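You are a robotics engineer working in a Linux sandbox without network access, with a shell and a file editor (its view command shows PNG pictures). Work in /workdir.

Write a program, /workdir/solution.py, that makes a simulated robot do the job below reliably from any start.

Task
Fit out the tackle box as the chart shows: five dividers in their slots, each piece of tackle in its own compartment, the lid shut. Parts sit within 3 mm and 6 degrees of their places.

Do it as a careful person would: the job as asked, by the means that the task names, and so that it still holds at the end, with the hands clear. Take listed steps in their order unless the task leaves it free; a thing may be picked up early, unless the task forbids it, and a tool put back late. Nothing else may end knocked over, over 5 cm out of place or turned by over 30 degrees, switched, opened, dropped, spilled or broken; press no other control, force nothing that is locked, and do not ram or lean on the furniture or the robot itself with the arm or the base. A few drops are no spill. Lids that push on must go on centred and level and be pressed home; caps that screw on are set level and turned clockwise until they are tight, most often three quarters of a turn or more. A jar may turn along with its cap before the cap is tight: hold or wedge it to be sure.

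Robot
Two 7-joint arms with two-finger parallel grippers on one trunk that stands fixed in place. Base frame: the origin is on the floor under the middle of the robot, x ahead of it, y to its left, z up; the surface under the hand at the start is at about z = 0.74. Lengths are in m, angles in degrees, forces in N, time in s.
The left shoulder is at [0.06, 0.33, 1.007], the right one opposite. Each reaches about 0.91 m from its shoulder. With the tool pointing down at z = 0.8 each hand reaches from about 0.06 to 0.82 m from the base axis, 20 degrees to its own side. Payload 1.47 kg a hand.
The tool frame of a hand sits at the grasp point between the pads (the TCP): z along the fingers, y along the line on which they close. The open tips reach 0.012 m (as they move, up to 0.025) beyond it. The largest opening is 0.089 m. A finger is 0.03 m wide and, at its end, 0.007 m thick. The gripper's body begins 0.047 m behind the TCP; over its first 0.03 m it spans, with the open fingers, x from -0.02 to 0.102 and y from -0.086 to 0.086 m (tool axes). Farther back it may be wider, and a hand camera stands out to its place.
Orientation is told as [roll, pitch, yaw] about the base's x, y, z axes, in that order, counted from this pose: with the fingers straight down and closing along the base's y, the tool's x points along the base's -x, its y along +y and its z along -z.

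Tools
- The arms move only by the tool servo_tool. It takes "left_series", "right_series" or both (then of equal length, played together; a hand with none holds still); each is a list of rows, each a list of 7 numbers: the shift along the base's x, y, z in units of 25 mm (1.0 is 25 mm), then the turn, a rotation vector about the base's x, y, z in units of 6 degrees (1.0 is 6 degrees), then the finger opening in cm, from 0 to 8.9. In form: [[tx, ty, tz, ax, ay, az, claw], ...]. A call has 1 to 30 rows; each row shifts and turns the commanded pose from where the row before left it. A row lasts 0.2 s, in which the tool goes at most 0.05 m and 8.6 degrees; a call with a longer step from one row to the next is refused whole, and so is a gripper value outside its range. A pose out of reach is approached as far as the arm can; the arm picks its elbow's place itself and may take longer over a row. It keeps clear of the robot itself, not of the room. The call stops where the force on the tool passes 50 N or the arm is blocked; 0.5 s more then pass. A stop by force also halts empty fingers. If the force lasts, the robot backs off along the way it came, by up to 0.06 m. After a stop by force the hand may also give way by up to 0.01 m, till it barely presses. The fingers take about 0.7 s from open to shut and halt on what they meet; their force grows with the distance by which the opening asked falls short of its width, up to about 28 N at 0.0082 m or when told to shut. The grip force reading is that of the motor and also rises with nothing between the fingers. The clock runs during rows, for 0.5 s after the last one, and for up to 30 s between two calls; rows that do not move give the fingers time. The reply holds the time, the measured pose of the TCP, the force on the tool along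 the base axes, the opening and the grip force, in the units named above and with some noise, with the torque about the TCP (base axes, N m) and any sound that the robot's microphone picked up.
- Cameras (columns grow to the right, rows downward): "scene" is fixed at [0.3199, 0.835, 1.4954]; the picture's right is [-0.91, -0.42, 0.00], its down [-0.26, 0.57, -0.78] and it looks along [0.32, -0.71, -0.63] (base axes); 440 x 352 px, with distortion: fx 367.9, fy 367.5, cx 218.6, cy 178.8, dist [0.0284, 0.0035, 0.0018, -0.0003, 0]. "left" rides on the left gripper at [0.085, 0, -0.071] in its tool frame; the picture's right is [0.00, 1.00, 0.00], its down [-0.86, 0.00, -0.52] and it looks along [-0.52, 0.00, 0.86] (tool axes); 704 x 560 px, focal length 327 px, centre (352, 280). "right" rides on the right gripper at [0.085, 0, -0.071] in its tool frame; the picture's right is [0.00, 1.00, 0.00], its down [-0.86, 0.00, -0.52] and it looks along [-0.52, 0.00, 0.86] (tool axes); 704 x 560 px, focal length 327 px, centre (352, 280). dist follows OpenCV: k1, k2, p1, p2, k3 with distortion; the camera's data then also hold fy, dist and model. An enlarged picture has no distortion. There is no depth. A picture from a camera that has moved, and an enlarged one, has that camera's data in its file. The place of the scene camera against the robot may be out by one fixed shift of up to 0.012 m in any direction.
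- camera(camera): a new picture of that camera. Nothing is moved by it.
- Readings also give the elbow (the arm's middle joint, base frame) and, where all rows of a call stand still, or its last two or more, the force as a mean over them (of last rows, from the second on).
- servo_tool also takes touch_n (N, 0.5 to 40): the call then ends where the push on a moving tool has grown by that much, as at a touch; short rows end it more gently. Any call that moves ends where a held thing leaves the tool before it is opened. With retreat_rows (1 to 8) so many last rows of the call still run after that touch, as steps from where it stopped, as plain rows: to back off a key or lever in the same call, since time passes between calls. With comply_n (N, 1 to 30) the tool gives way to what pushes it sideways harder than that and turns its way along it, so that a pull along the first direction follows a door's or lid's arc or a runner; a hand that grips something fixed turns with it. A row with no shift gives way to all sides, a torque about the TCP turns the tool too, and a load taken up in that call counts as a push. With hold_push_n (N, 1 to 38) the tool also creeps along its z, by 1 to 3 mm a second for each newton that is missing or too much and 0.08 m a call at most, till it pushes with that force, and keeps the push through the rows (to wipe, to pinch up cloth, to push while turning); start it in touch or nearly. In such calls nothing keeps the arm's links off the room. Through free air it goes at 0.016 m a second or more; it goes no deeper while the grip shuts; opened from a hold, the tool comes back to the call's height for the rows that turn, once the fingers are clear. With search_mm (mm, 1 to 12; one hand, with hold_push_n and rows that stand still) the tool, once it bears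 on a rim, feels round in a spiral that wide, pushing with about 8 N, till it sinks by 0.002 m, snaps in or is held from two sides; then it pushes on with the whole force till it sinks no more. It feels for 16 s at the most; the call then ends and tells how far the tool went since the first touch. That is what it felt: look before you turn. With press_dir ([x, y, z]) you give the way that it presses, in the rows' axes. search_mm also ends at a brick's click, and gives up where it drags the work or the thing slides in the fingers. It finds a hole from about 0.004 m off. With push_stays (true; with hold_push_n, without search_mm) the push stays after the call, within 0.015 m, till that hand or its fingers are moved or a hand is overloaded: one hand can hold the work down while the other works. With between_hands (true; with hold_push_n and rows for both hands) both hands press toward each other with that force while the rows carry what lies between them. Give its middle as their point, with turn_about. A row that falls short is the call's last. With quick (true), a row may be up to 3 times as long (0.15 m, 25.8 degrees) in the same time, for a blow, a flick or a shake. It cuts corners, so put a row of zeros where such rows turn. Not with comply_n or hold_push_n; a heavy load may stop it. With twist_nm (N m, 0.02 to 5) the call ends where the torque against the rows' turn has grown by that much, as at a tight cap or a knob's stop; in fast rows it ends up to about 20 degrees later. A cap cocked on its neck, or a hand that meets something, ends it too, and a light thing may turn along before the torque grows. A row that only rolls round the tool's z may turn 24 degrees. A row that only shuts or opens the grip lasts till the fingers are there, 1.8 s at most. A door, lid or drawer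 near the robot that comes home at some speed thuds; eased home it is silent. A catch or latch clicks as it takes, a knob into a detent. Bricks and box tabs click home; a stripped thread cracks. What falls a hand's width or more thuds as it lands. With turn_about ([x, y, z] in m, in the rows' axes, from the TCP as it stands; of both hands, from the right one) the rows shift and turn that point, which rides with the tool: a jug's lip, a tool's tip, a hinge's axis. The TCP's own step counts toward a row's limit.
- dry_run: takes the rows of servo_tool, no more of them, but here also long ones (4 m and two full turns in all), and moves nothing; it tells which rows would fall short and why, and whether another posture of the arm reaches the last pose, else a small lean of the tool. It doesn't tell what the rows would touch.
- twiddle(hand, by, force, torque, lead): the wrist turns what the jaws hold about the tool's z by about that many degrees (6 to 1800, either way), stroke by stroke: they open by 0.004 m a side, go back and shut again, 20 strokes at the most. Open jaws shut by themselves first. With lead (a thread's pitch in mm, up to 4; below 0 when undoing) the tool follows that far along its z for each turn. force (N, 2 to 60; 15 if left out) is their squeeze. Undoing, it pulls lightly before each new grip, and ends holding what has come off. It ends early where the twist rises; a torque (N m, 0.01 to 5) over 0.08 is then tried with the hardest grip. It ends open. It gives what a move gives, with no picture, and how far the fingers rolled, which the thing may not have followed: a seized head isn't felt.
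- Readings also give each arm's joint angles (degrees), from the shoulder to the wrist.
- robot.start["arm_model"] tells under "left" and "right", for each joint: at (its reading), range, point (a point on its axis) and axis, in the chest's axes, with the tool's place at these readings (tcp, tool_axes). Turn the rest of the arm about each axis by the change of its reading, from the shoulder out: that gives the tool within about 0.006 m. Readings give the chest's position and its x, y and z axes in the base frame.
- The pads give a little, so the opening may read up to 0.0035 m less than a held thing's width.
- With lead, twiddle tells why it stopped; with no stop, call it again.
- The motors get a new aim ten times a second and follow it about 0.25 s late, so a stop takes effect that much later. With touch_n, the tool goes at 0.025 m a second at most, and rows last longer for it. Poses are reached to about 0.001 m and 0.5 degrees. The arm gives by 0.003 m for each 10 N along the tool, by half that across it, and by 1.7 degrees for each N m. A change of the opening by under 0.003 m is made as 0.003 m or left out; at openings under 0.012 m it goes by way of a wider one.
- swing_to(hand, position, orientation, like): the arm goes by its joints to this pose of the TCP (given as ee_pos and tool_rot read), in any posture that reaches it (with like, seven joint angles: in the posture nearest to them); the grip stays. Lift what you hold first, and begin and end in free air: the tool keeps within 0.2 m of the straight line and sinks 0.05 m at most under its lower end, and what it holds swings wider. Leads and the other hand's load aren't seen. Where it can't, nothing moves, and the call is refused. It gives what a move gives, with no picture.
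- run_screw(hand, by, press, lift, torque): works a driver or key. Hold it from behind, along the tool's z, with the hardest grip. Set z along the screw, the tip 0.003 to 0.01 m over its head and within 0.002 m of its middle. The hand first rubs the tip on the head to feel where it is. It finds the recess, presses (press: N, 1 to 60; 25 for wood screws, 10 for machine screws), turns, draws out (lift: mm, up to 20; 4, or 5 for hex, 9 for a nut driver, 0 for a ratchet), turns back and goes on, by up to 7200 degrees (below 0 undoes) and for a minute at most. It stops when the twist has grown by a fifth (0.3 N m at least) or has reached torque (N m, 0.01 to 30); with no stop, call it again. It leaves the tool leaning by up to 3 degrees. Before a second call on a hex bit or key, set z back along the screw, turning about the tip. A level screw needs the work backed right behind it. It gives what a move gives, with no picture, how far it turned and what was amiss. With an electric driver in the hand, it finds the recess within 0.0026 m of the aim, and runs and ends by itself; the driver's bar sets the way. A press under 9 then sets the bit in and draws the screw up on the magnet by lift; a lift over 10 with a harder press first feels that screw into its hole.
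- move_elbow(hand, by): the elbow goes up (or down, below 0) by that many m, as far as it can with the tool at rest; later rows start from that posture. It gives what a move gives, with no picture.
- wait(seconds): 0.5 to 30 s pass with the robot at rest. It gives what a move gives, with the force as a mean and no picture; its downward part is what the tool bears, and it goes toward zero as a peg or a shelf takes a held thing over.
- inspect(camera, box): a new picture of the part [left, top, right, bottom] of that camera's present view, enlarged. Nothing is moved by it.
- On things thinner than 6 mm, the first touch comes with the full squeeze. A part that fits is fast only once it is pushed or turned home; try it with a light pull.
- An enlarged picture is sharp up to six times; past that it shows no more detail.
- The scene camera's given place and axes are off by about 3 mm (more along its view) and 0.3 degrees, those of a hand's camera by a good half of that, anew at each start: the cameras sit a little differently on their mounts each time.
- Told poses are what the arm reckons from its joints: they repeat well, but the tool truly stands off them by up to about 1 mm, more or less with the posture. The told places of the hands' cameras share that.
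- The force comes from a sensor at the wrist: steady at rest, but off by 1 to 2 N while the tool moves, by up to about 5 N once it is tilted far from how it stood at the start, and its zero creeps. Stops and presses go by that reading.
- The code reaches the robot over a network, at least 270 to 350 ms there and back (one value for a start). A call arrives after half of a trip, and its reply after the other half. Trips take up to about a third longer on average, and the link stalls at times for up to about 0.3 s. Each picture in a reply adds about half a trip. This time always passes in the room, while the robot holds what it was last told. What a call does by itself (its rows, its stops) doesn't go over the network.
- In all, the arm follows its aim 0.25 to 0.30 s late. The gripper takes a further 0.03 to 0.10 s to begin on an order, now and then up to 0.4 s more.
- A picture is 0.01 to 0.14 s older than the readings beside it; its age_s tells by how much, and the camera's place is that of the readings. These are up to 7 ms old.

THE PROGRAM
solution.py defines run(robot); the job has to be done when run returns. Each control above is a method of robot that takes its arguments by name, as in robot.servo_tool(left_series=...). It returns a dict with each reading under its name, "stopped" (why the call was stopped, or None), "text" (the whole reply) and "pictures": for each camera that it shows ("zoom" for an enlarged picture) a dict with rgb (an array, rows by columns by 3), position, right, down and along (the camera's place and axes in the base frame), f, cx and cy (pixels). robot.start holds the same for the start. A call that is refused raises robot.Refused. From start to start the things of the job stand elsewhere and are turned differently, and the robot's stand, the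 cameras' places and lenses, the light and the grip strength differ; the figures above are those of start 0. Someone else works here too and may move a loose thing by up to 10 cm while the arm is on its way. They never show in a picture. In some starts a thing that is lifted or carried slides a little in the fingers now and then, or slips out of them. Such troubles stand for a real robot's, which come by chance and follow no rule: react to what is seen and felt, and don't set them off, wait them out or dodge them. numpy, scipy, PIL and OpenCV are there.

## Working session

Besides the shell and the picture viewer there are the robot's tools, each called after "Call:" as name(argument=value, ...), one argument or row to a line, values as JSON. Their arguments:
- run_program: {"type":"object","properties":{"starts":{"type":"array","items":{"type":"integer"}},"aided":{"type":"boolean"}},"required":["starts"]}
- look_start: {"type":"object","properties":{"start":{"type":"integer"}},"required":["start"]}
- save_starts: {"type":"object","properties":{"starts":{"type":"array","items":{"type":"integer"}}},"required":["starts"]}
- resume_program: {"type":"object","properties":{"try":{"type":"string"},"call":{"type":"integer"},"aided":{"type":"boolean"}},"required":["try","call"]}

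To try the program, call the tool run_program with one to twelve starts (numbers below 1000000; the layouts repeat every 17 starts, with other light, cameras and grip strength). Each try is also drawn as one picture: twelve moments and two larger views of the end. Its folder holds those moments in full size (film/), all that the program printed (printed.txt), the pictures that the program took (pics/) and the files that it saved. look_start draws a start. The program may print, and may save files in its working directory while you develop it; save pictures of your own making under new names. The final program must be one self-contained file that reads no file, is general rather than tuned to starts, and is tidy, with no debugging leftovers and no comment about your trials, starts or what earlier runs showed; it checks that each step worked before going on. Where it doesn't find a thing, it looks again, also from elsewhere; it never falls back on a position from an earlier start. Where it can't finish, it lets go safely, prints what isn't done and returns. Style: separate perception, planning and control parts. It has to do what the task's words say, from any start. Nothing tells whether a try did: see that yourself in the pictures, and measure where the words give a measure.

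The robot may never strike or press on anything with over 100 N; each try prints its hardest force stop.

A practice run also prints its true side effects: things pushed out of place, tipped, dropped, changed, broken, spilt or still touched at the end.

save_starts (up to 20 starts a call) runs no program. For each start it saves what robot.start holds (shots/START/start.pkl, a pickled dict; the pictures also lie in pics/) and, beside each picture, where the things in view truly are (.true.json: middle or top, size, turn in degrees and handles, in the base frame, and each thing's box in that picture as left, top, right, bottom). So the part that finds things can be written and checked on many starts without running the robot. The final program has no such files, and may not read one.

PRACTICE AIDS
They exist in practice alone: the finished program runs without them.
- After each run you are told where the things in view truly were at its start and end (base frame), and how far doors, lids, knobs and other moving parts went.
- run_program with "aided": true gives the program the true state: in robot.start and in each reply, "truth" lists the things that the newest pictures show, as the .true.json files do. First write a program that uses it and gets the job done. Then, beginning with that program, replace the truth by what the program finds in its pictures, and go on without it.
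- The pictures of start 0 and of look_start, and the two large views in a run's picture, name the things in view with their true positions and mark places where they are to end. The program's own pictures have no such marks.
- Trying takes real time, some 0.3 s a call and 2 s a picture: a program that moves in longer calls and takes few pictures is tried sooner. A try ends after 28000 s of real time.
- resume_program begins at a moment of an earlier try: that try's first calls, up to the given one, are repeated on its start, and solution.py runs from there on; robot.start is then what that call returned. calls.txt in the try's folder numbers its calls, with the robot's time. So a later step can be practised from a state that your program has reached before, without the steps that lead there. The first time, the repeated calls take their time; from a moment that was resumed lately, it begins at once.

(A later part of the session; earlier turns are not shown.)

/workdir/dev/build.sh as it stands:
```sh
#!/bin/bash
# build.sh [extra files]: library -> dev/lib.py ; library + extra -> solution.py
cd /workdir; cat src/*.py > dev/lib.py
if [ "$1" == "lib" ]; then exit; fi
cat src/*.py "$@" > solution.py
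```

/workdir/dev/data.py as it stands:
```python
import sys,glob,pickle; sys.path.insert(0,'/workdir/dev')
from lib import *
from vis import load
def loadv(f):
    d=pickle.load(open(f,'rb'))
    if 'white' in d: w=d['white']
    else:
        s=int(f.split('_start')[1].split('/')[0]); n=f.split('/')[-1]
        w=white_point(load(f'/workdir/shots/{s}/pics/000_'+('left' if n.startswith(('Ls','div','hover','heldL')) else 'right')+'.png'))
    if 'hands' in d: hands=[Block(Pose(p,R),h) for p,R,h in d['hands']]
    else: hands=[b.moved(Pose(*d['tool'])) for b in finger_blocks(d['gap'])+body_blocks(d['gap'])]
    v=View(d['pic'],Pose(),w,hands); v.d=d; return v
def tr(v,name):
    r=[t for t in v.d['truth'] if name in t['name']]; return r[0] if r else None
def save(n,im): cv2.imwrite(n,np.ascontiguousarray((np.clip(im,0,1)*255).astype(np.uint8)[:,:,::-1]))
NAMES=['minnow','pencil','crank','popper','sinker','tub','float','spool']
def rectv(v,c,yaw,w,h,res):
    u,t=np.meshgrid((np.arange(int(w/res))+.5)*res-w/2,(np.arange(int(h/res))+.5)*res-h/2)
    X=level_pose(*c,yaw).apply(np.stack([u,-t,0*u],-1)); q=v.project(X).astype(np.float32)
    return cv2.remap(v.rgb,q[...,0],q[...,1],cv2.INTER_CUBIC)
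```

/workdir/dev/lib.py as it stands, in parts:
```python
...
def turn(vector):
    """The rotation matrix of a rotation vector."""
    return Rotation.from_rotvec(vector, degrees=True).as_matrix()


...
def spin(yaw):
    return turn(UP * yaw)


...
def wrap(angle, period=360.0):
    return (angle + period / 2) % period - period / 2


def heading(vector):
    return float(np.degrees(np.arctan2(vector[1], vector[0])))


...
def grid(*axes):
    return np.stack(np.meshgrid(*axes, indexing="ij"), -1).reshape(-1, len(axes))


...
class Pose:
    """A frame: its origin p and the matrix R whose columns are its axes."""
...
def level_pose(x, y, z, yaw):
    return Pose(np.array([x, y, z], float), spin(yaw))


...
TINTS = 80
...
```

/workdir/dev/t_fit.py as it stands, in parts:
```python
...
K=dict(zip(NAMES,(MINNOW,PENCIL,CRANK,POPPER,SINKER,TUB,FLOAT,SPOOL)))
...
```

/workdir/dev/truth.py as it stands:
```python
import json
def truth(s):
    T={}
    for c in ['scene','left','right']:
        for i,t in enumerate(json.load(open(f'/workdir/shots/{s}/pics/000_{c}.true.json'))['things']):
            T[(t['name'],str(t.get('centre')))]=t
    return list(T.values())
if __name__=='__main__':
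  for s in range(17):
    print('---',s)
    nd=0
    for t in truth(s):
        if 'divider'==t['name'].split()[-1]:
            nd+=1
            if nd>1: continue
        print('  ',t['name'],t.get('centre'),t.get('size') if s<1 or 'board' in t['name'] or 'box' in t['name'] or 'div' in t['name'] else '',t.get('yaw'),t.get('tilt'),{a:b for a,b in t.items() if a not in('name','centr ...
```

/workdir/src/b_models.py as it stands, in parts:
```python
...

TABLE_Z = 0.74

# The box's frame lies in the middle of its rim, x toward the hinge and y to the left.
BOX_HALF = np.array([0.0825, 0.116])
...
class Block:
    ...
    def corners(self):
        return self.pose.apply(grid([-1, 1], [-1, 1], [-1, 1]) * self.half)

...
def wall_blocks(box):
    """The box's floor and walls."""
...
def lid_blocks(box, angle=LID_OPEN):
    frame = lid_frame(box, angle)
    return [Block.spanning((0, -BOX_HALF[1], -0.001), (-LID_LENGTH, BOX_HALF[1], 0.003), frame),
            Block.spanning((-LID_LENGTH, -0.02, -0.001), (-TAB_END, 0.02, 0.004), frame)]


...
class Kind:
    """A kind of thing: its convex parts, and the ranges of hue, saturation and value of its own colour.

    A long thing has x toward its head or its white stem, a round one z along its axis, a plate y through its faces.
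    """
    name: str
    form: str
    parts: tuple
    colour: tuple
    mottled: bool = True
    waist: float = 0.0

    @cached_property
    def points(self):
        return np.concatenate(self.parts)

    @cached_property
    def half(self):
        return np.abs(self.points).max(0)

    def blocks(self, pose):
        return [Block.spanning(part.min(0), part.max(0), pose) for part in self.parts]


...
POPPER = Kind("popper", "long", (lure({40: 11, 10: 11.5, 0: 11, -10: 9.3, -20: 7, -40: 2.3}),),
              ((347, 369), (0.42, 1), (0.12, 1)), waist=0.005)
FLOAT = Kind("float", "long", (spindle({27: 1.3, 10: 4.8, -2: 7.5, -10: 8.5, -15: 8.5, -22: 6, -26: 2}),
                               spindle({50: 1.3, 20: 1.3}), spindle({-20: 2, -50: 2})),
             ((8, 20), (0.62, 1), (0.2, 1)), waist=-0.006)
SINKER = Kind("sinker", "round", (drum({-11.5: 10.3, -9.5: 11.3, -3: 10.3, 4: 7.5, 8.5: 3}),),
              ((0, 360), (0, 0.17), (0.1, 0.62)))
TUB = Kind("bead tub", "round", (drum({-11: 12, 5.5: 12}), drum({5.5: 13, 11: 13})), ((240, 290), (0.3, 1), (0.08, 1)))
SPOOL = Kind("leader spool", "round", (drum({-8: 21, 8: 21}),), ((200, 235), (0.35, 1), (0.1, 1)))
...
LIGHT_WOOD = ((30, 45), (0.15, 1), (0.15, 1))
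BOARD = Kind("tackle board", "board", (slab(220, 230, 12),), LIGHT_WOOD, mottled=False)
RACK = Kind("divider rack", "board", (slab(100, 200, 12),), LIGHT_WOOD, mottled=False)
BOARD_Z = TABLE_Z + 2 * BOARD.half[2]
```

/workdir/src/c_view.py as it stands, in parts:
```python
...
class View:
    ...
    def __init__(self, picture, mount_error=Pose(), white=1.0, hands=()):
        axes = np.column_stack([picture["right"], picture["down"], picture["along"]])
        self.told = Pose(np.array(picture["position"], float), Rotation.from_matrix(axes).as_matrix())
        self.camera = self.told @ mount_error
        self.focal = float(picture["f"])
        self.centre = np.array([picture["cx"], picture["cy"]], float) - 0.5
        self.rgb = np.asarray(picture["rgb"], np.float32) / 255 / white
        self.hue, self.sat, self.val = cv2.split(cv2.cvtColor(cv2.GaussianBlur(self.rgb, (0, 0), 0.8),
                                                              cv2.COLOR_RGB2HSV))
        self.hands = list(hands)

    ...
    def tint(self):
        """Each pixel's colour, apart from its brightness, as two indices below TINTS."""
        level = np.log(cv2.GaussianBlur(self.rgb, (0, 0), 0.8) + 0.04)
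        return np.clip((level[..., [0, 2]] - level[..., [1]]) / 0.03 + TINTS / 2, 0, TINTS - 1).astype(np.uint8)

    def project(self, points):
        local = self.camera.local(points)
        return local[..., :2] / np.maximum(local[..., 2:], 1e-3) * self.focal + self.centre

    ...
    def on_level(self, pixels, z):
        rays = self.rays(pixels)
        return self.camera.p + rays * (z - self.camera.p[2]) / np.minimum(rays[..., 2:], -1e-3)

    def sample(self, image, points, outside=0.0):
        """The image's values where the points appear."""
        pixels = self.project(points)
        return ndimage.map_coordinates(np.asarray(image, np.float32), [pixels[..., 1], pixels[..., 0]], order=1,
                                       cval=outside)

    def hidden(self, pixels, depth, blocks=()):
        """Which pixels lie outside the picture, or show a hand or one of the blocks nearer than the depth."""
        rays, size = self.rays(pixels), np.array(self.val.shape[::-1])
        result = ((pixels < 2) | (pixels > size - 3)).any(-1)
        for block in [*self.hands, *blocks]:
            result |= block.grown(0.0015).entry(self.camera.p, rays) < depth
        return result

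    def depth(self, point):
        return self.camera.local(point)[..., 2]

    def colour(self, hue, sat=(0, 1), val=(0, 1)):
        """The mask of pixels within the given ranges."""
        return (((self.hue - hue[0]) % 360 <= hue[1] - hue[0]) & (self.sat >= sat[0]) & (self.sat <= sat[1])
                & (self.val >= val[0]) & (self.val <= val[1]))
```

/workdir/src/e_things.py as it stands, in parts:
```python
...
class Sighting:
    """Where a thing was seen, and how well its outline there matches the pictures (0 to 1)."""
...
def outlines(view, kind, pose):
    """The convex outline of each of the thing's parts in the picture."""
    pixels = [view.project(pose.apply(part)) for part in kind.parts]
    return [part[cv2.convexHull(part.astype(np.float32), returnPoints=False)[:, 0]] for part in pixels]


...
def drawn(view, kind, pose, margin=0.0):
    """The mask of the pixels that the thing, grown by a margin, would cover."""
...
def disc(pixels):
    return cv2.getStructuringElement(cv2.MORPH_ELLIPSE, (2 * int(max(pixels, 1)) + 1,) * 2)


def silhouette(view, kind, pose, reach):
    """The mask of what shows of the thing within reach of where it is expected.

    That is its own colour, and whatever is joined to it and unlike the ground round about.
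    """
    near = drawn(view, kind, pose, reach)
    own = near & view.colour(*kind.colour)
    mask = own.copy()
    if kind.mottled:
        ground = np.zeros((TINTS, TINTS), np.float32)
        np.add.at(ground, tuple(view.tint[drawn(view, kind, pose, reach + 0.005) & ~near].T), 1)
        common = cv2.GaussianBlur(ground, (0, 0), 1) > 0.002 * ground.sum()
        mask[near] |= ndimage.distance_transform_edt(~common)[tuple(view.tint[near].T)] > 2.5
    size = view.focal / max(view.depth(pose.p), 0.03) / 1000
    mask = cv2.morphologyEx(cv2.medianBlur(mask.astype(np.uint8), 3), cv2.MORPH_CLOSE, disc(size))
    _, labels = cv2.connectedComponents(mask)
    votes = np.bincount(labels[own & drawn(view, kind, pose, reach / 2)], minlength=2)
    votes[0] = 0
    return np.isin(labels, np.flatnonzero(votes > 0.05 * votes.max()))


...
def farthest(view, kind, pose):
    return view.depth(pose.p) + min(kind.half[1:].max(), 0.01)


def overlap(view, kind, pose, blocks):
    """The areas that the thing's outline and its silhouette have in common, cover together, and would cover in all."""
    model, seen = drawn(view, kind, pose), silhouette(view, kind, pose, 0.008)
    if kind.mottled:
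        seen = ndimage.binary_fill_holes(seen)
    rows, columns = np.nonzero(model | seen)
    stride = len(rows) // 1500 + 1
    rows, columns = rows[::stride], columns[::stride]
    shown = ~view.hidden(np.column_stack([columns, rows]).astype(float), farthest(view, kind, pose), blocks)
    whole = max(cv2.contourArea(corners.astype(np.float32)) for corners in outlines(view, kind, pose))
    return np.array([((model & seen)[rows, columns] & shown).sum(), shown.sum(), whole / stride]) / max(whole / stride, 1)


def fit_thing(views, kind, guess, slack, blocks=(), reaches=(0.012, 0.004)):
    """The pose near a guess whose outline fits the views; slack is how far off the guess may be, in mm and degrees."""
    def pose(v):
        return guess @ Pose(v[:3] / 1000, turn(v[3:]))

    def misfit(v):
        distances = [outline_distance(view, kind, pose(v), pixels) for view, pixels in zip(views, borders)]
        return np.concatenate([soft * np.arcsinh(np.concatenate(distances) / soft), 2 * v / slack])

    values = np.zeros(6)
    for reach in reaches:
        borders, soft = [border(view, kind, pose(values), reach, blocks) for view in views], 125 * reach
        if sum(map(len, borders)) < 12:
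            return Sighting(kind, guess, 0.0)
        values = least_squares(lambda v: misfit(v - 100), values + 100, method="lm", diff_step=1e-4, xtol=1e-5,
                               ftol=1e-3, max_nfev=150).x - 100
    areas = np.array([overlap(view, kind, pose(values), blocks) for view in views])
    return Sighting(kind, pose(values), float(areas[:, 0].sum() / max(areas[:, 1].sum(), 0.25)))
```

View /workdir/dev/a.png

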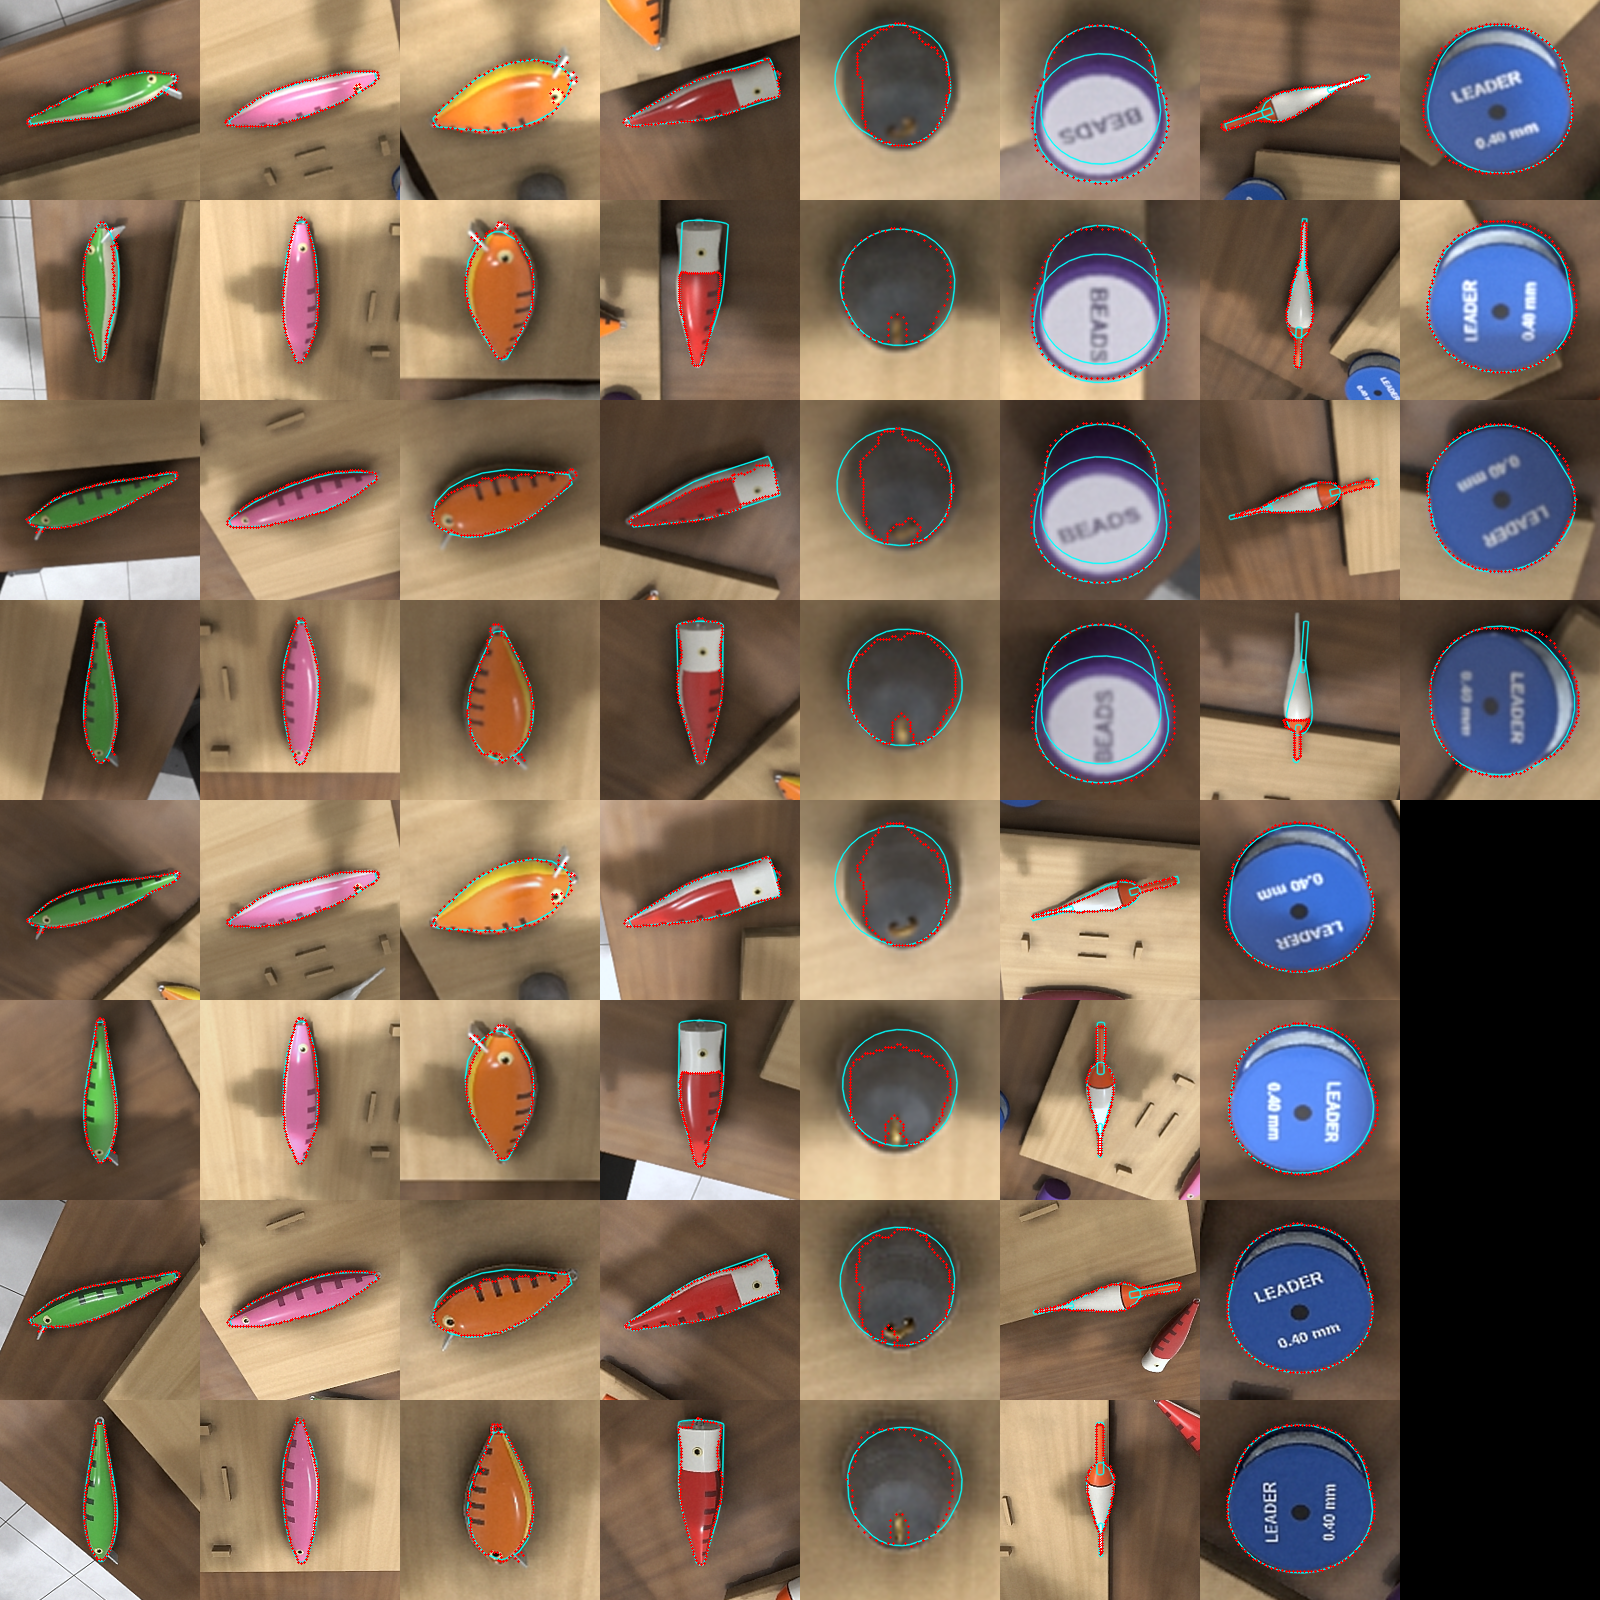

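```bash
cd /workdir; python - <<'E'
s=open('src/e_things.py').read()
s=s.replace('''        ground = np.zeros((TINTS, TINTS), np.float32)
        np.add.at(ground, tuple(view.tint[drawn(view, kind, pose, reach + 0.005) & ~near].T), 1)
        common = cv2.GaussianBlur(ground, (0, 0), 1) > 0.002 * ground.sum()
        mask[near] |= ndimage.distance_transform_edt(~common)[tuple(view.tint[near].T)] > 2.5
''','''        ring, ground = drawn(view, kind, pose, reach + 0.005) & ~near, np.zeros((TINTS, TINTS), np.float32)
        np.add.at(ground, tuple(view.tint[ring].T), 1)
        common = cv2.GaussianBlur(ground, (0, 0), 1) > 0.002 * ground.sum()
        mask[near] |= ndimage.distance_transform_edt(~common)[tuple(view.tint[near].T)] > 1.5
        mask[near] |= (view.sat[near] < 0.16) & (view.val[near] > 1.25 * np.median(view.val[ring]))
''').replace("    if kind.mottled:\n        ring","    if kind.mottled and own.any() and not near.all():\n        ring")
s+='''

def slack_of(kind):
    """How far off a guess at a thing that lies about may be."""
    return np.array({"long": [20, 20, 6, 3, 10, 30], "round": [20, 20, 8, 12, 12, 5],
                     "plate": [20, 20, 6, 10, 10, 30], "board": [50, 50, 0.3, 0.1, 0.1, 30]}[kind.form])


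def postures(kind, middle, yaw):
    """The ways in which a thing may lie whose colour shows round a middle, stretched along a yaw."""
    if kind.form == "long":
        return [level_pose(*middle, yaw + flip) @ Pose(np.array([-kind.mark, 0, 0])) for flip in (0, 180)]
    if kind.form == "round":
        tilts = [25] if kind is SPOOL else [90]
        return [Pose(middle)] + [Pose(middle, spin(way) @ turn([0, tilt, 0]))
                                 for tilt in tilts for way in range(0, 360, 60)]
    return [level_pose(*middle, yaw + way) for way in (0, 90)]


def colour_patches(view, kind, blocks=()):
    """The middle, on the level at which things lie, and the yaw of each patch of the kind's colour and size."""
    own = cv2.morphologyEx(view.colour(*kind.colour).astype(np.uint8), cv2.MORPH_OPEN, np.ones((3, 3)))
    count, labels, stats, middles = cv2.connectedComponentsWithStats(cv2.morphologyEx(own, cv2.MORPH_CLOSE, disc(2)))
    level, found = BOARD_Z - BOARD.half[2] if kind.form == "board" else BOARD_Z + 0.004, []
    for index in np.flatnonzero(stats[1:, cv2.CC_STAT_AREA] > 25) + 1:
        middle = view.on_level(middles[index], level)
        depth = view.depth(middle)
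        share = stats[index, cv2.CC_STAT_AREA] * (depth / view.focal) ** 2 / (4 * np.prod(np.sort(kind.half)[1:]))
        if (0.06 < share < 2 and (WORK_AREA[0] < middle[:2]).all() and (middle[:2] < WORK_AREA[1]).all()
                and not view.hidden(middles[index][None], depth, blocks)[0]):
            points = view.on_level(np.argwhere(labels == index)[:, ::-1], level)
            found.append((points.mean(0), heading(np.linalg.eigh(np.cov(points[:, :2].T))[1][:, 1]), share))
    return [patch[:2] for patch in sorted(found, key=lambda patch: abs(np.log(patch[2] / 0.7)))[:6]]


def search_thing(views, kind, blocks=()):
    """The sightings, best first, that fit the patches of the kind's colour in the last of the views."""
    sightings = []
    for middle, yaw in colour_patches(views[-1], kind, blocks):
        rough = [fit_thing(views[-1:], kind, guess, slack_of(kind), blocks, (0.012,))
                 for guess in postures(kind, middle, yaw)[:2]]
        if max(sighting.match for sighting in rough) > 0.4:
            best = max(rough, key=lambda sighting: sighting.match).pose.p
            guesses = [sighting.pose for sighting in rough] if kind.form != "round" else postures(kind, best, yaw)
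            sightings += [fit_thing(views, kind, guess, slack_of(kind), blocks) for guess in guesses]
    return sorted(sightings, key=lambda sighting: -sighting.match)
'''
open('src/e_things.py','w').write(s)
s=open('src/b_models.py').read()
s=s.replace("    waist: float = 0.0\n","    waist: float = 0.0\n    mark: float = 0.0\n").replace("waist=-0.006)","waist=-0.006, mark=-0.026)").replace("waist=0.005)","waist=0.005, mark=-0.005)")
s=s.replace("TABLE_Z = 0.74\n","TABLE_Z = 0.74\nWORK_AREA = np.array([[0.15, -0.75], [0.92, 0.6]])\n")
s=s.replace("{-11.5: 10.3, -9.5: 11.3, -3: 10.3, 4: 7.5, 8.5: 3}","{-11.5: 10, -9.5: 11, -3: 10, 4: 7.3, 8.5: 3}")
open('src/b_models.py','w').write(s)
E
dev/build.sh lib
cat > dev/t_search.py <<'E'
import sys,time; sys.path.insert(0,'dev')
from t_fit import *
def desc(r,t):
    c=np.array(t['centre']); return '%s y%d t%d m%.2f'%(((r.pose.p-c)*1000).round().astype(int),wrap(r.pose.yaw-t['yaw']-180) if r.kind.form=='long' else 0,np.degrees(np.arccos(r.pose.R[2,2])),r.match)
for s in (0,1,4,6):
    for n,kind in K.items():
        V=[loadv(f) for f in sorted(glob.glob(f'runs/007_start{s}/{n}[01].pkl'))]; t=tr(V[0],n)
        t0=time.time(); S=search_thing(V,kind)
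        print(s,n,t['tilt'],' | '.join(desc(r,t) for r in S[:2]),'%.1fs'%(time.time()-t0),end='  SURVEY ')
        for k in range(4):
            S=search_thing([loadv(f'runs/007_start{s}/Rs{k}.pkl')],kind)
            print('%d:%.2f'%(np.linalg.norm(S[0].pose.p-t['centre'])*1000,S[0].match) if S else '-',end=' ')
        print('%.0f'%(time.time()-t0))
E
python dev/t_search.py
```

```text
0 minnow 134 [-1 -1  2] y0 t0 m0.90 | [-1 13  2] y177 t2 m0.76 0.2s  SURVEY 29:0.91 23:0.90 - 6:0.90 1
0 pencil 0 [0 0 1] y-1 t2 m0.94 | [0 0 1] y178 t2 m0.91 0.2s  SURVEY 12:0.92 - 2:0.95 9:0.95 1
0 crank 0 [ 0 -2  1] y1 t1 m0.90 | [-1  5  0] y-178 t5 m0.84 0.2s  SURVEY - - 5:0.95 - 1
0 popper 0 [  7 162  16] y96 t13 m0.95 | [0 0 3] y0 t1 m0.91 0.4s  SURVEY - 17:0.95 10:0.94 23:0.95 1
0 sinker 0 [ 0 -1  3] y0 t5 m0.88 | [ 3 -1 -6] y0 t86 m0.81 1.8s  SURVEY 38:0.85 391:0.75 16:0.92 29:0.90 5
0 tub 0 [ 1 -1  1] y0 t0 m0.96 | [2 0 3] y0 t97 m0.85 0.6s  SURVEY 6:0.96 10:0.95 - 22:0.95 2
0 float 19 [ 1 -4  5] y0 t9 m0.82 | [-6 10 10] y179 t7 m0.71 0.3s  SURVEY 38:0.71 42:0.72 31:0.83 27:0.79 1
0 spool 0 [ 0 -1  2] y0 t4 m0.95 | [ 0 -1  2] y0 t2 m0.95 0.6s  SURVEY 6:0.87 27:0.96 20:0.98 24:0.97 2
1 minnow 0 [ 1 -2  2] y0 t1 m0.91 | [-1  7  4] y178 t8 m0.75 0.2s  SURVEY 13:0.90 24:0.90 6:0.97 7:0.90 1
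1 pencil 0 [ 0 -1  1] y0 t1 m0.93 | [ 0 -1  1] y179 t1 m0.91 0.2s  SURVEY 11:0.95 16:0.96 5:0.96 8:0.95 1
1 crank 0 [-1 -1  1] y1 t1 m0.92 | [-1  4  1] y178 t9 m0.79 0.2s  SURVEY - 11:0.88 4:0.94 4:0.93 1
1 popper 0 [-1  0  1] y0 t2 m0.94 | [-15 -11   2] y178 t2 m0.75 0.2s  SURVEY - 19:0.94 17:0.95 23:0.95 1
1 sinker 0 [0 0 4] y0 t5 m0.85 | [-3 -3 -4] y0 t84 m0.83 1.4s  SURVEY 14:0.84 323:0.90 313:0.94 24:0.92 7
1 tub 0 [ 0 -1  2] y0 t3 m0.93 | [0 0 2] y0 t95 m0.85 0.7s  SURVEY 34:0.96 20:0.96 - - 2
1 float 33  0.0s  SURVEY 17:0.73 13:0.79 18:0.81 35:0.78 1
1 spool 35 [ 1 -1  3] y0 t38 m0.95 | [ 1 -1  2] y0 t18 m0.95 0.5s  SURVEY 612:0.88 - 19:0.96 - 1
4 minnow 0 [-2  1  1] y0 t1 m0.91 | [ 6 -5  4] y178 t7 m0.76 0.2s  SURVEY 14:0.94 12:0.95 2:0.93 11:0.91 1
4 pencil 0 [1 1 1] y0 t2 m0.95 | [1 1 1] y179 t2 m0.93 0.2s  SURVEY 16:0.96 4:0.97 - 4:0.96 1
4 crank 0 [ 0 -1  1] y2 t2 m0.90 | [0 5 0] y-178 t5 m0.84 0.2s  SURVEY 7:0.92 - 2:0.94 0:0.93 1
4 popper 0 [1 0 0] y-1 t2 m0.92 | [15  5  2] y179 t9 m0.74 0.2s  SURVEY 5:0.94 9:0.58 - - 1
4 sinker 0 [-1  0  2] y0 t15 m0.83 | [ 2  1 -5] y0 t102 m0.80 0.6s  SURVEY 19:0.93 34:0.88 31:0.89 19:0.93 4
4 tub 86 [-1  0  3] y0 t93 m0.92 | [0 1 2] y0 t82 m0.91 0.7s  SURVEY 23:0.95 - - 26:0.95 2
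4 float 19 [ 0 -1  1] y0 t4 m0.86 | [ 31 -66  32] y-179 t30 m0.08 0.3s  SURVEY - 14:0.76 3:0.88 - 1
4 spool 0 [0 0 3] y0 t2 m0.96 | [0 0 3] y0 t5 m0.95 0.6s  SURVEY 44:0.99 34:0.98 21:0.99 25:0.98 2
6 minnow 0 [0 1 1] y0 t1 m0.88 | [-7 -5  3] y178 t6 m0.71 0.2s  SURVEY 16:0.93 6:0.92 10:0.93 6:0.94 1
6 pencil 0 [0 0 0] y0 t1 m0.94 | [0 0 0] y179 t1 m0.92 0.2s  SURVEY 8:0.93 14:0.96 1:0.96 3:0.97 1
6 crank 0 [-1  0 -1] y0 t1 m0.89 | [-1  5 -1] y-179 t7 m0.78 0.2s  SURVEY 5:0.94 10:0.91 4:0.94 0:0.94 1
6 popper 0 [ 0  0 -1] y0 t3 m0.93 | [ 14 -10  -1] y-179 t5 m0.74 0.2s  SURVEY 12:0.95 24:0.92 14:0.96 3:0.95 1
6 sinker 0 [0 0 3] y0 t2 m0.91 | [-3  3 -4] y0 t99 m0.85 1.3s  SURVEY 29:0.92 22:0.92 5:0.94 31:0.91 4
6 tub 86 [0 1 0] y0 t83 m0.94 | [-1  0 -1] y0 t96 m0.91 0.7s  SURVEY - 30:0.93 24:0.95 21:0.97 2
6 float 19 [0 1 0] y0 t6 m0.88 | [-3 42 39] y-168 t44 m0.50 0.3s  SURVEY 3:0.83 - - 6:0.83 1
6 spool 0 [0 1 0] y0 t1 m0.98 | [0 1 1] y0 t2 m0.98 0.6s  SURVEY - 24:0.98 19:0.98 27:0.98 2
```

```bash
cd /workdir; python - <<'E'
s=open('src/e_things.py').read()
a=s.index('def overlap'); b=s.index('def fit_thing')
s=s[:a]+'''def overlap(view, kind, pose, blocks):
    """The shares of the thing's outline that show its own colour and its silhouette, and that should show it."""
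    model, seen = drawn(view, kind, pose), silhouette(view, kind, pose, 0.008)
    if kind.form != "plate":
        seen = ndimage.binary_fill_holes(seen)
    rows, columns = np.nonzero(model | seen)
    stride = len(rows) // 1500 + 1
    shown = ~view.hidden(np.column_stack([columns, rows])[::stride].astype(float), farthest(view, kind, pose), blocks)
    at = rows[::stride][shown], columns[::stride][shown]
    whole = max(model.sum(), *(cv2.contourArea(corners.astype(np.float32)) for corners in outlines(view, kind, pose)))
    return np.array([(model & view.colour(*kind.colour))[at].sum(), (model & seen)[at].sum(), shown.sum()]) * stride / (
        whole + 1)


def match(views, kind, pose, blocks=()):
    coloured, common, union = np.sum([overlap(view, kind, pose, blocks) for view in views], 0)
    return float(min(common, coloured / kind.coloured) / (union + 0.08))


'''+s[b:]
s=s.replace('''    areas = np.array([overlap(view, kind, pose(values), blocks) for view in views])
    return Sighting(kind, pose(values), float(areas[:, 0].sum() / max(areas[:, 1].sum(), 0.25)))''','''    return Sighting(kind, pose(values), match(views, kind, pose(values), blocks))''')
s=s.replace('''    values = np.zeros(6)
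''','''    values, views = np.zeros(6), [view for view in views if view.faces(guess.p, kind.half.max())]
''')
a=s.index('def slack_of')
s=s[:a]+'''def slack_of(kind, views):
    """How far off a guess at a thing that lies about may be; one view alone tells little about its height."""
    slack = {"long": [20, 20, 4, 3, 10, 30], "round": [20, 20, 4, 12, 12, 5], "plate": [20, 20, 4, 10, 10, 30],
             "board": [50, 50, 0.1, 0.1, 0.1, 30]}[kind.form]
    return np.array(slack, float) * (1 if len(views) > 1 else np.array([1, 1, 0.1, 0.3, 0.3, 1]))


def postures(kind, middle, yaw):
    """The ways in which a thing may lie whose colour shows round a middle, stretched along a yaw."""
    if kind.form == "long":
        return [level_pose(*middle, yaw + flip) @ Pose(np.array([-kind.mark, 0, 0])) for flip in (0, 180)]
    if kind.form == "round":
        tilt = 30 if kind is SPOOL else 90
        return [Pose(middle)] + [Pose(middle, spin(way) @ turn([0, tilt, 0])) for way in range(0, 360, 60)]
    return [level_pose(*middle, yaw), *(Pose(middle, spin(yaw + way) @ turn([90, 0, 0])) for way in (0, 90))]


def colour_patches(view, kind, blocks=()):
    """The middle, on the level at which things lie, and the yaw of each patch of the kind's colour and size."""
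    own = cv2.morphologyEx(view.colour(*kind.colour).astype(np.uint8), cv2.MORPH_OPEN, np.ones((2, 2)))
    _, labels, stats, middles = cv2.connectedComponentsWithStats(cv2.morphologyEx(own, cv2.MORPH_CLOSE, disc(1)))
    level, found = BOARD_Z + 0.004, []
    for index in np.flatnonzero(stats[1:, cv2.CC_STAT_AREA] > 20) + 1:
        middle = view.on_level(middles[index], level)
        depth = view.depth(middle)
        share = stats[index, cv2.CC_STAT_AREA] * (depth / view.focal) ** 2 / (4 * np.prod(np.sort(kind.half)[1:]))
        if (0.2 * kind.coloured < share < 2 and (WORK_AREA[0] < middle[:2]).all() and (middle[:2] < WORK_AREA[1]).all()
                and not view.hidden(middles[index][None], depth, blocks)[0]):
            points = view.on_level(np.argwhere(labels == index)[:, ::-1], level)
            found.append((points.mean(0), heading(np.linalg.eigh(np.cov(points[:, :2].T))[1][:, 1]), share))
    return [patch[:2] for patch in sorted(found, key=lambda patch: abs(np.log(patch[2] / 0.7)))[:6]]


def search_thing(views, kind, blocks=()):
    """The sightings, best first, that fit the patches of the kind's colour in the views."""
    sightings = []
    for view in views[::-1]:
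        for middle, yaw in colour_patches(view, kind, blocks):
            if any(sighting.match > 0.75 and drawn(view, kind, sighting.pose)[tuple(view.pixel(middle)[::-1])]
                   for sighting in sightings):
                continue
            guesses = postures(kind, middle, yaw)[:1 if kind.form == "round" else None]
            rough = [fit_thing([view], kind, guess, slack_of(kind, [view]), blocks, (0.012,)) for guess in guesses]
            fits = [fit_thing(views, kind, one.pose, slack_of(kind, views), blocks, (0.02, 0.008, 0.004))
                    for one in rough if one.match > 0.35]
            if fits and kind.form == "round" and fits[0].match > 0.5:
                tilted = [fit_thing(views, kind, guess, slack_of(kind, views), blocks, (0.006, 0.004))
                          for guess in postures(kind, fits[0].pose.p, yaw)[1:]]
                fits += [replace(one, match=one.match - 0.01) for one in tilted]
            sightings += fits
    return sorted(sightings, key=lambda sighting: -sighting.match)


def find_board(views, kind, blocks=(), cell=0.003):
    """The best sighting of a board of light wood, from a plan of the table made of all the views, or None."""
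    axes = [np.arange(low, high, cell) for low, high in WORK_AREA.T]
    points = np.pad(grid(*axes), ((0, 0), (0, 1)), constant_values=BOARD_Z)
    votes = sum((view.sample(view.colour(*LIGHT_WOOD), points, 0.5) - 0.5) * (view.depth(points) > 0.05)
                * ~view.hidden(view.project(points), view.depth(points), blocks) for view in views)
    plan = (votes > 0.1).reshape(len(axes[0]), -1).astype(np.uint8)
    plan = cv2.morphologyEx(cv2.morphologyEx(plan, cv2.MORPH_CLOSE, disc(1)), cv2.MORPH_OPEN, disc(3))
    sightings = []
    for contour in cv2.findContours(plan, cv2.RETR_EXTERNAL, cv2.CHAIN_APPROX_NONE)[0]:
        if 0.4 < cv2.contourArea(contour) * cell ** 2 / (4 * kind.half[0] * kind.half[1]) < 1.7:
            middle, _, yaw = cv2.minAreaRect((contour[:, 0, ::-1] * cell + WORK_AREA[0]).astype(np.float32))
            sightings += [fit_thing(views, kind, level_pose(*middle, BOARD_Z - kind.half[2], wrap(yaw + way, 180)),
                                    slack_of(kind, views), blocks, (0.03, 0.012, 0.004)) for way in (0, 90)]
    best = max(sightings, key=lambda sighting: sighting.match, default=None)
    return best if best and best.match > 0.6 else None
'''
open('src/e_things.py','w').write(s)
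s=open('src/b_models.py').read()
s=s.replace("    mark: float = 0.0\n","    mark: float = 0.0\n    coloured: float = 0.4\n").replace("mark=-0.026)","mark=-0.026, coloured=0.12)").replace("(0.3, 1), (0.08, 1)))","(0.3, 1), (0.08, 1)),\n           coloured=0.2)")
s=s.replace("((8, 20), (0.62, 1), (0.2, 1))","((6, 20), (0.58, 1), (0.2, 1))")
open('src/b_models.py','w').write(s)
s=open('src/c_view.py').read()
s=s.replace('''    def depth(self''','''    def pixel(self, point):
        return np.clip(np.round(self.project(point)), 0, np.array(self.val.shape[::-1]) - 1).astype(int)

    def faces(self, point, radius):
        """Whether a ball round the point comes into the picture."""
        depth = self.depth(point)
        return depth > 0.04 and np.linalg.norm(self.project(point) - self.pixel(point)) < radius * self.focal / depth

    def depth(self''')
s=s.replace('''        return (((self.hue - hue[0]) % 360 <= hue[1] - hue[0]) & (self.sat >= sat[0]) & (self.sat <= sat[1])
                & (self.val >= val[0]) & (self.val <= val[1]))''','''        if (hue, sat, val) not in self._masks:
            self._masks[hue, sat, val] = (((self.hue - hue[0]) % 360 <= hue[1] - hue[0]) & (self.sat >= sat[0])
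                                          & (self.sat <= sat[1]) & (self.val >= val[0])
                                          & (np.minimum(self.val, 1) <= val[1]))
        return self._masks[hue, sat, val]''').replace("self.hands = list(hands)","self.hands, self._masks = list(hands), {}")
open('src/c_view.py','w').write(s)
E
dev/build.sh lib
cat > dev/t_search.py <<'E'
import sys,time; sys.path.insert(0,'dev')
from t_fit import *
from truth import truth
def desc(r,t):
    c=np.array(t['centre']); return '%s y%d t%d m%.2f'%(((r.pose.p-c)*1000).round().astype(int),wrap(r.pose.yaw-t['yaw']-180) if r.kind.form!='round' else 0,np.degrees(np.arccos(r.pose.R[2,2])),r.match)
for s in (0,1,4,6):
    SV=[loadv(f'runs/007_start{s}/Rs{k}.pkl') for k in range(4)]; box=Pose(*SV[0].d['box']); blocks=wall_blocks(box)+lid_blocks(box)
    for n,kind in K.items():
        V=[loadv(f) for f in sorted(glob.glob(f'runs/007_start{s}/{n}[01].pkl'))]; t=tr(V[0],n)
        t0=time.time(); S=search_thing(V,kind,blocks)
        print(s,n,t['tilt'],desc(S[0],t) if S else None,'%.1fs'%(time.time()-t0),end='  SURVEY ')
        S=search_thing(SV,kind,blocks); far=[r.match for r in S if np.linalg.norm(r.pose.p-S[0].pose.p)>0.03]
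        print(desc(S[0],t) if S else None,'false %.2f'%max(far+[0]),'%.0fs'%(time.time()-t0))
    t0=time.time(); r=find_board(SV,BOARD,blocks); print('board',desc(r,[t for t in truth(s) if 'tackle board' in t['name']][0]),'%.1f'%(time.time()-t0))
    LV=[loadv(f'runs/007_start{s}/Ls{k}.pkl') for k in (1,2)]
    r=find_board(LV,RACK,blocks); print('rack',desc(r,[t for t in truth(s) if 'divider board' in t['name']][0]))
E
python dev/t_search.py
```

```text
0 minnow 134 [-1 -1  2] y0 t0 m0.87 0.2s  SURVEY [-1 -2  4] y0 t2 m0.80 false 0.00 0s
0 pencil 0 [0 0 1] y-1 t2 m0.91 0.2s  SURVEY [ 1 -2  2] y0 t1 m0.84 false 0.00 0s
0 crank 0 [ 0 -2  1] y1 t1 m0.87 0.2s  SURVEY [-1 -4  0] y0 t2 m0.70 false 0.00 1s
0 popper 0 [-1  0  3] y0 t3 m0.86 0.2s  SURVEY [-3 -2  2] y0 t2 m0.83 false 0.00 1s
0 sinker 0 [-1 -1  1] y0 t9 m0.84 0.8s  SURVEY [-1 -4  1] y0 t22 m0.75 false 0.23 2s
0 tub 0 [ 1 -1  0] y0 t0 m0.92 0.5s  SURVEY [-1 -1  2] y0 t5 m0.85 false 0.00 1s
0 float 19 [ 1 -4  5] y0 t9 m0.80 0.2s  SURVEY [-2 -4  3] y-3 t4 m0.68 false 0.00 2s
0 spool 0 [ 0 -1  2] y0 t2 m0.91 0.4s  SURVEY [ 1 -3  3] y0 t8 m0.87 false 0.00 1s
board [ 1 -2 -4] y-90 t0 m0.92 1.1
rack [ 0 -1 -4] y-90 t0 m0.95
1 minnow 0 [ 1 -2  2] y0 t1 m0.89 0.2s  SURVEY [0 1 4] y0 t2 m0.87 false 0.00 1s
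1 pencil 0 [ 0 -1  1] y0 t2 m0.90 0.2s  SURVEY [0 1 1] y0 t5 m0.89 false 0.00 0s
1 crank 0 [-1 -1  0] y1 t1 m0.87 0.2s  SURVEY [-1 -1  1] y1 t3 m0.86 false 0.00 0s
1 popper 0 [-1  0  2] y0 t1 m0.91 0.2s  SURVEY [-1  2  3] y0 t3 m0.88 false 0.00 1s
1 sinker 0 [0 0 3] y0 t1 m0.85 0.7s  SURVEY [1 0 1] y0 t75 m0.75 false 0.63 5s
1 tub 0 [ 0 -1  2] y0 t3 m0.89 0.5s  SURVEY [0 0 3] y0 t10 m0.85 false 0.00 1s
1 float 33 [0 0 1] y0 t8 m0.84 0.3s  SURVEY [-4  0  4] y1 t3 m0.71 false 0.20 2s
1 spool 35 [ 1 -1  2] y0 t14 m0.91 0.5s  SURVEY [158 620  -1] y0 t19 m0.76 false 0.40 1sTraceback (most recent call last):
  File "/workdir/dev/t_search.py", line 14, in <module>
    t0=time.time(); r=find_board(SV,BOARD,blocks); print('board',desc(r,[t for t in truth(s) if 'tackle board' in t['name']][0]),'%.1f'%(time.time()-t0))
                                                                        ~~~~~~~~~~~~~~~~~~~~~~~~~~~~~~~~~~~~~~~~~~~~~~~~~~~~^^^
IndexError: list index out of range
```

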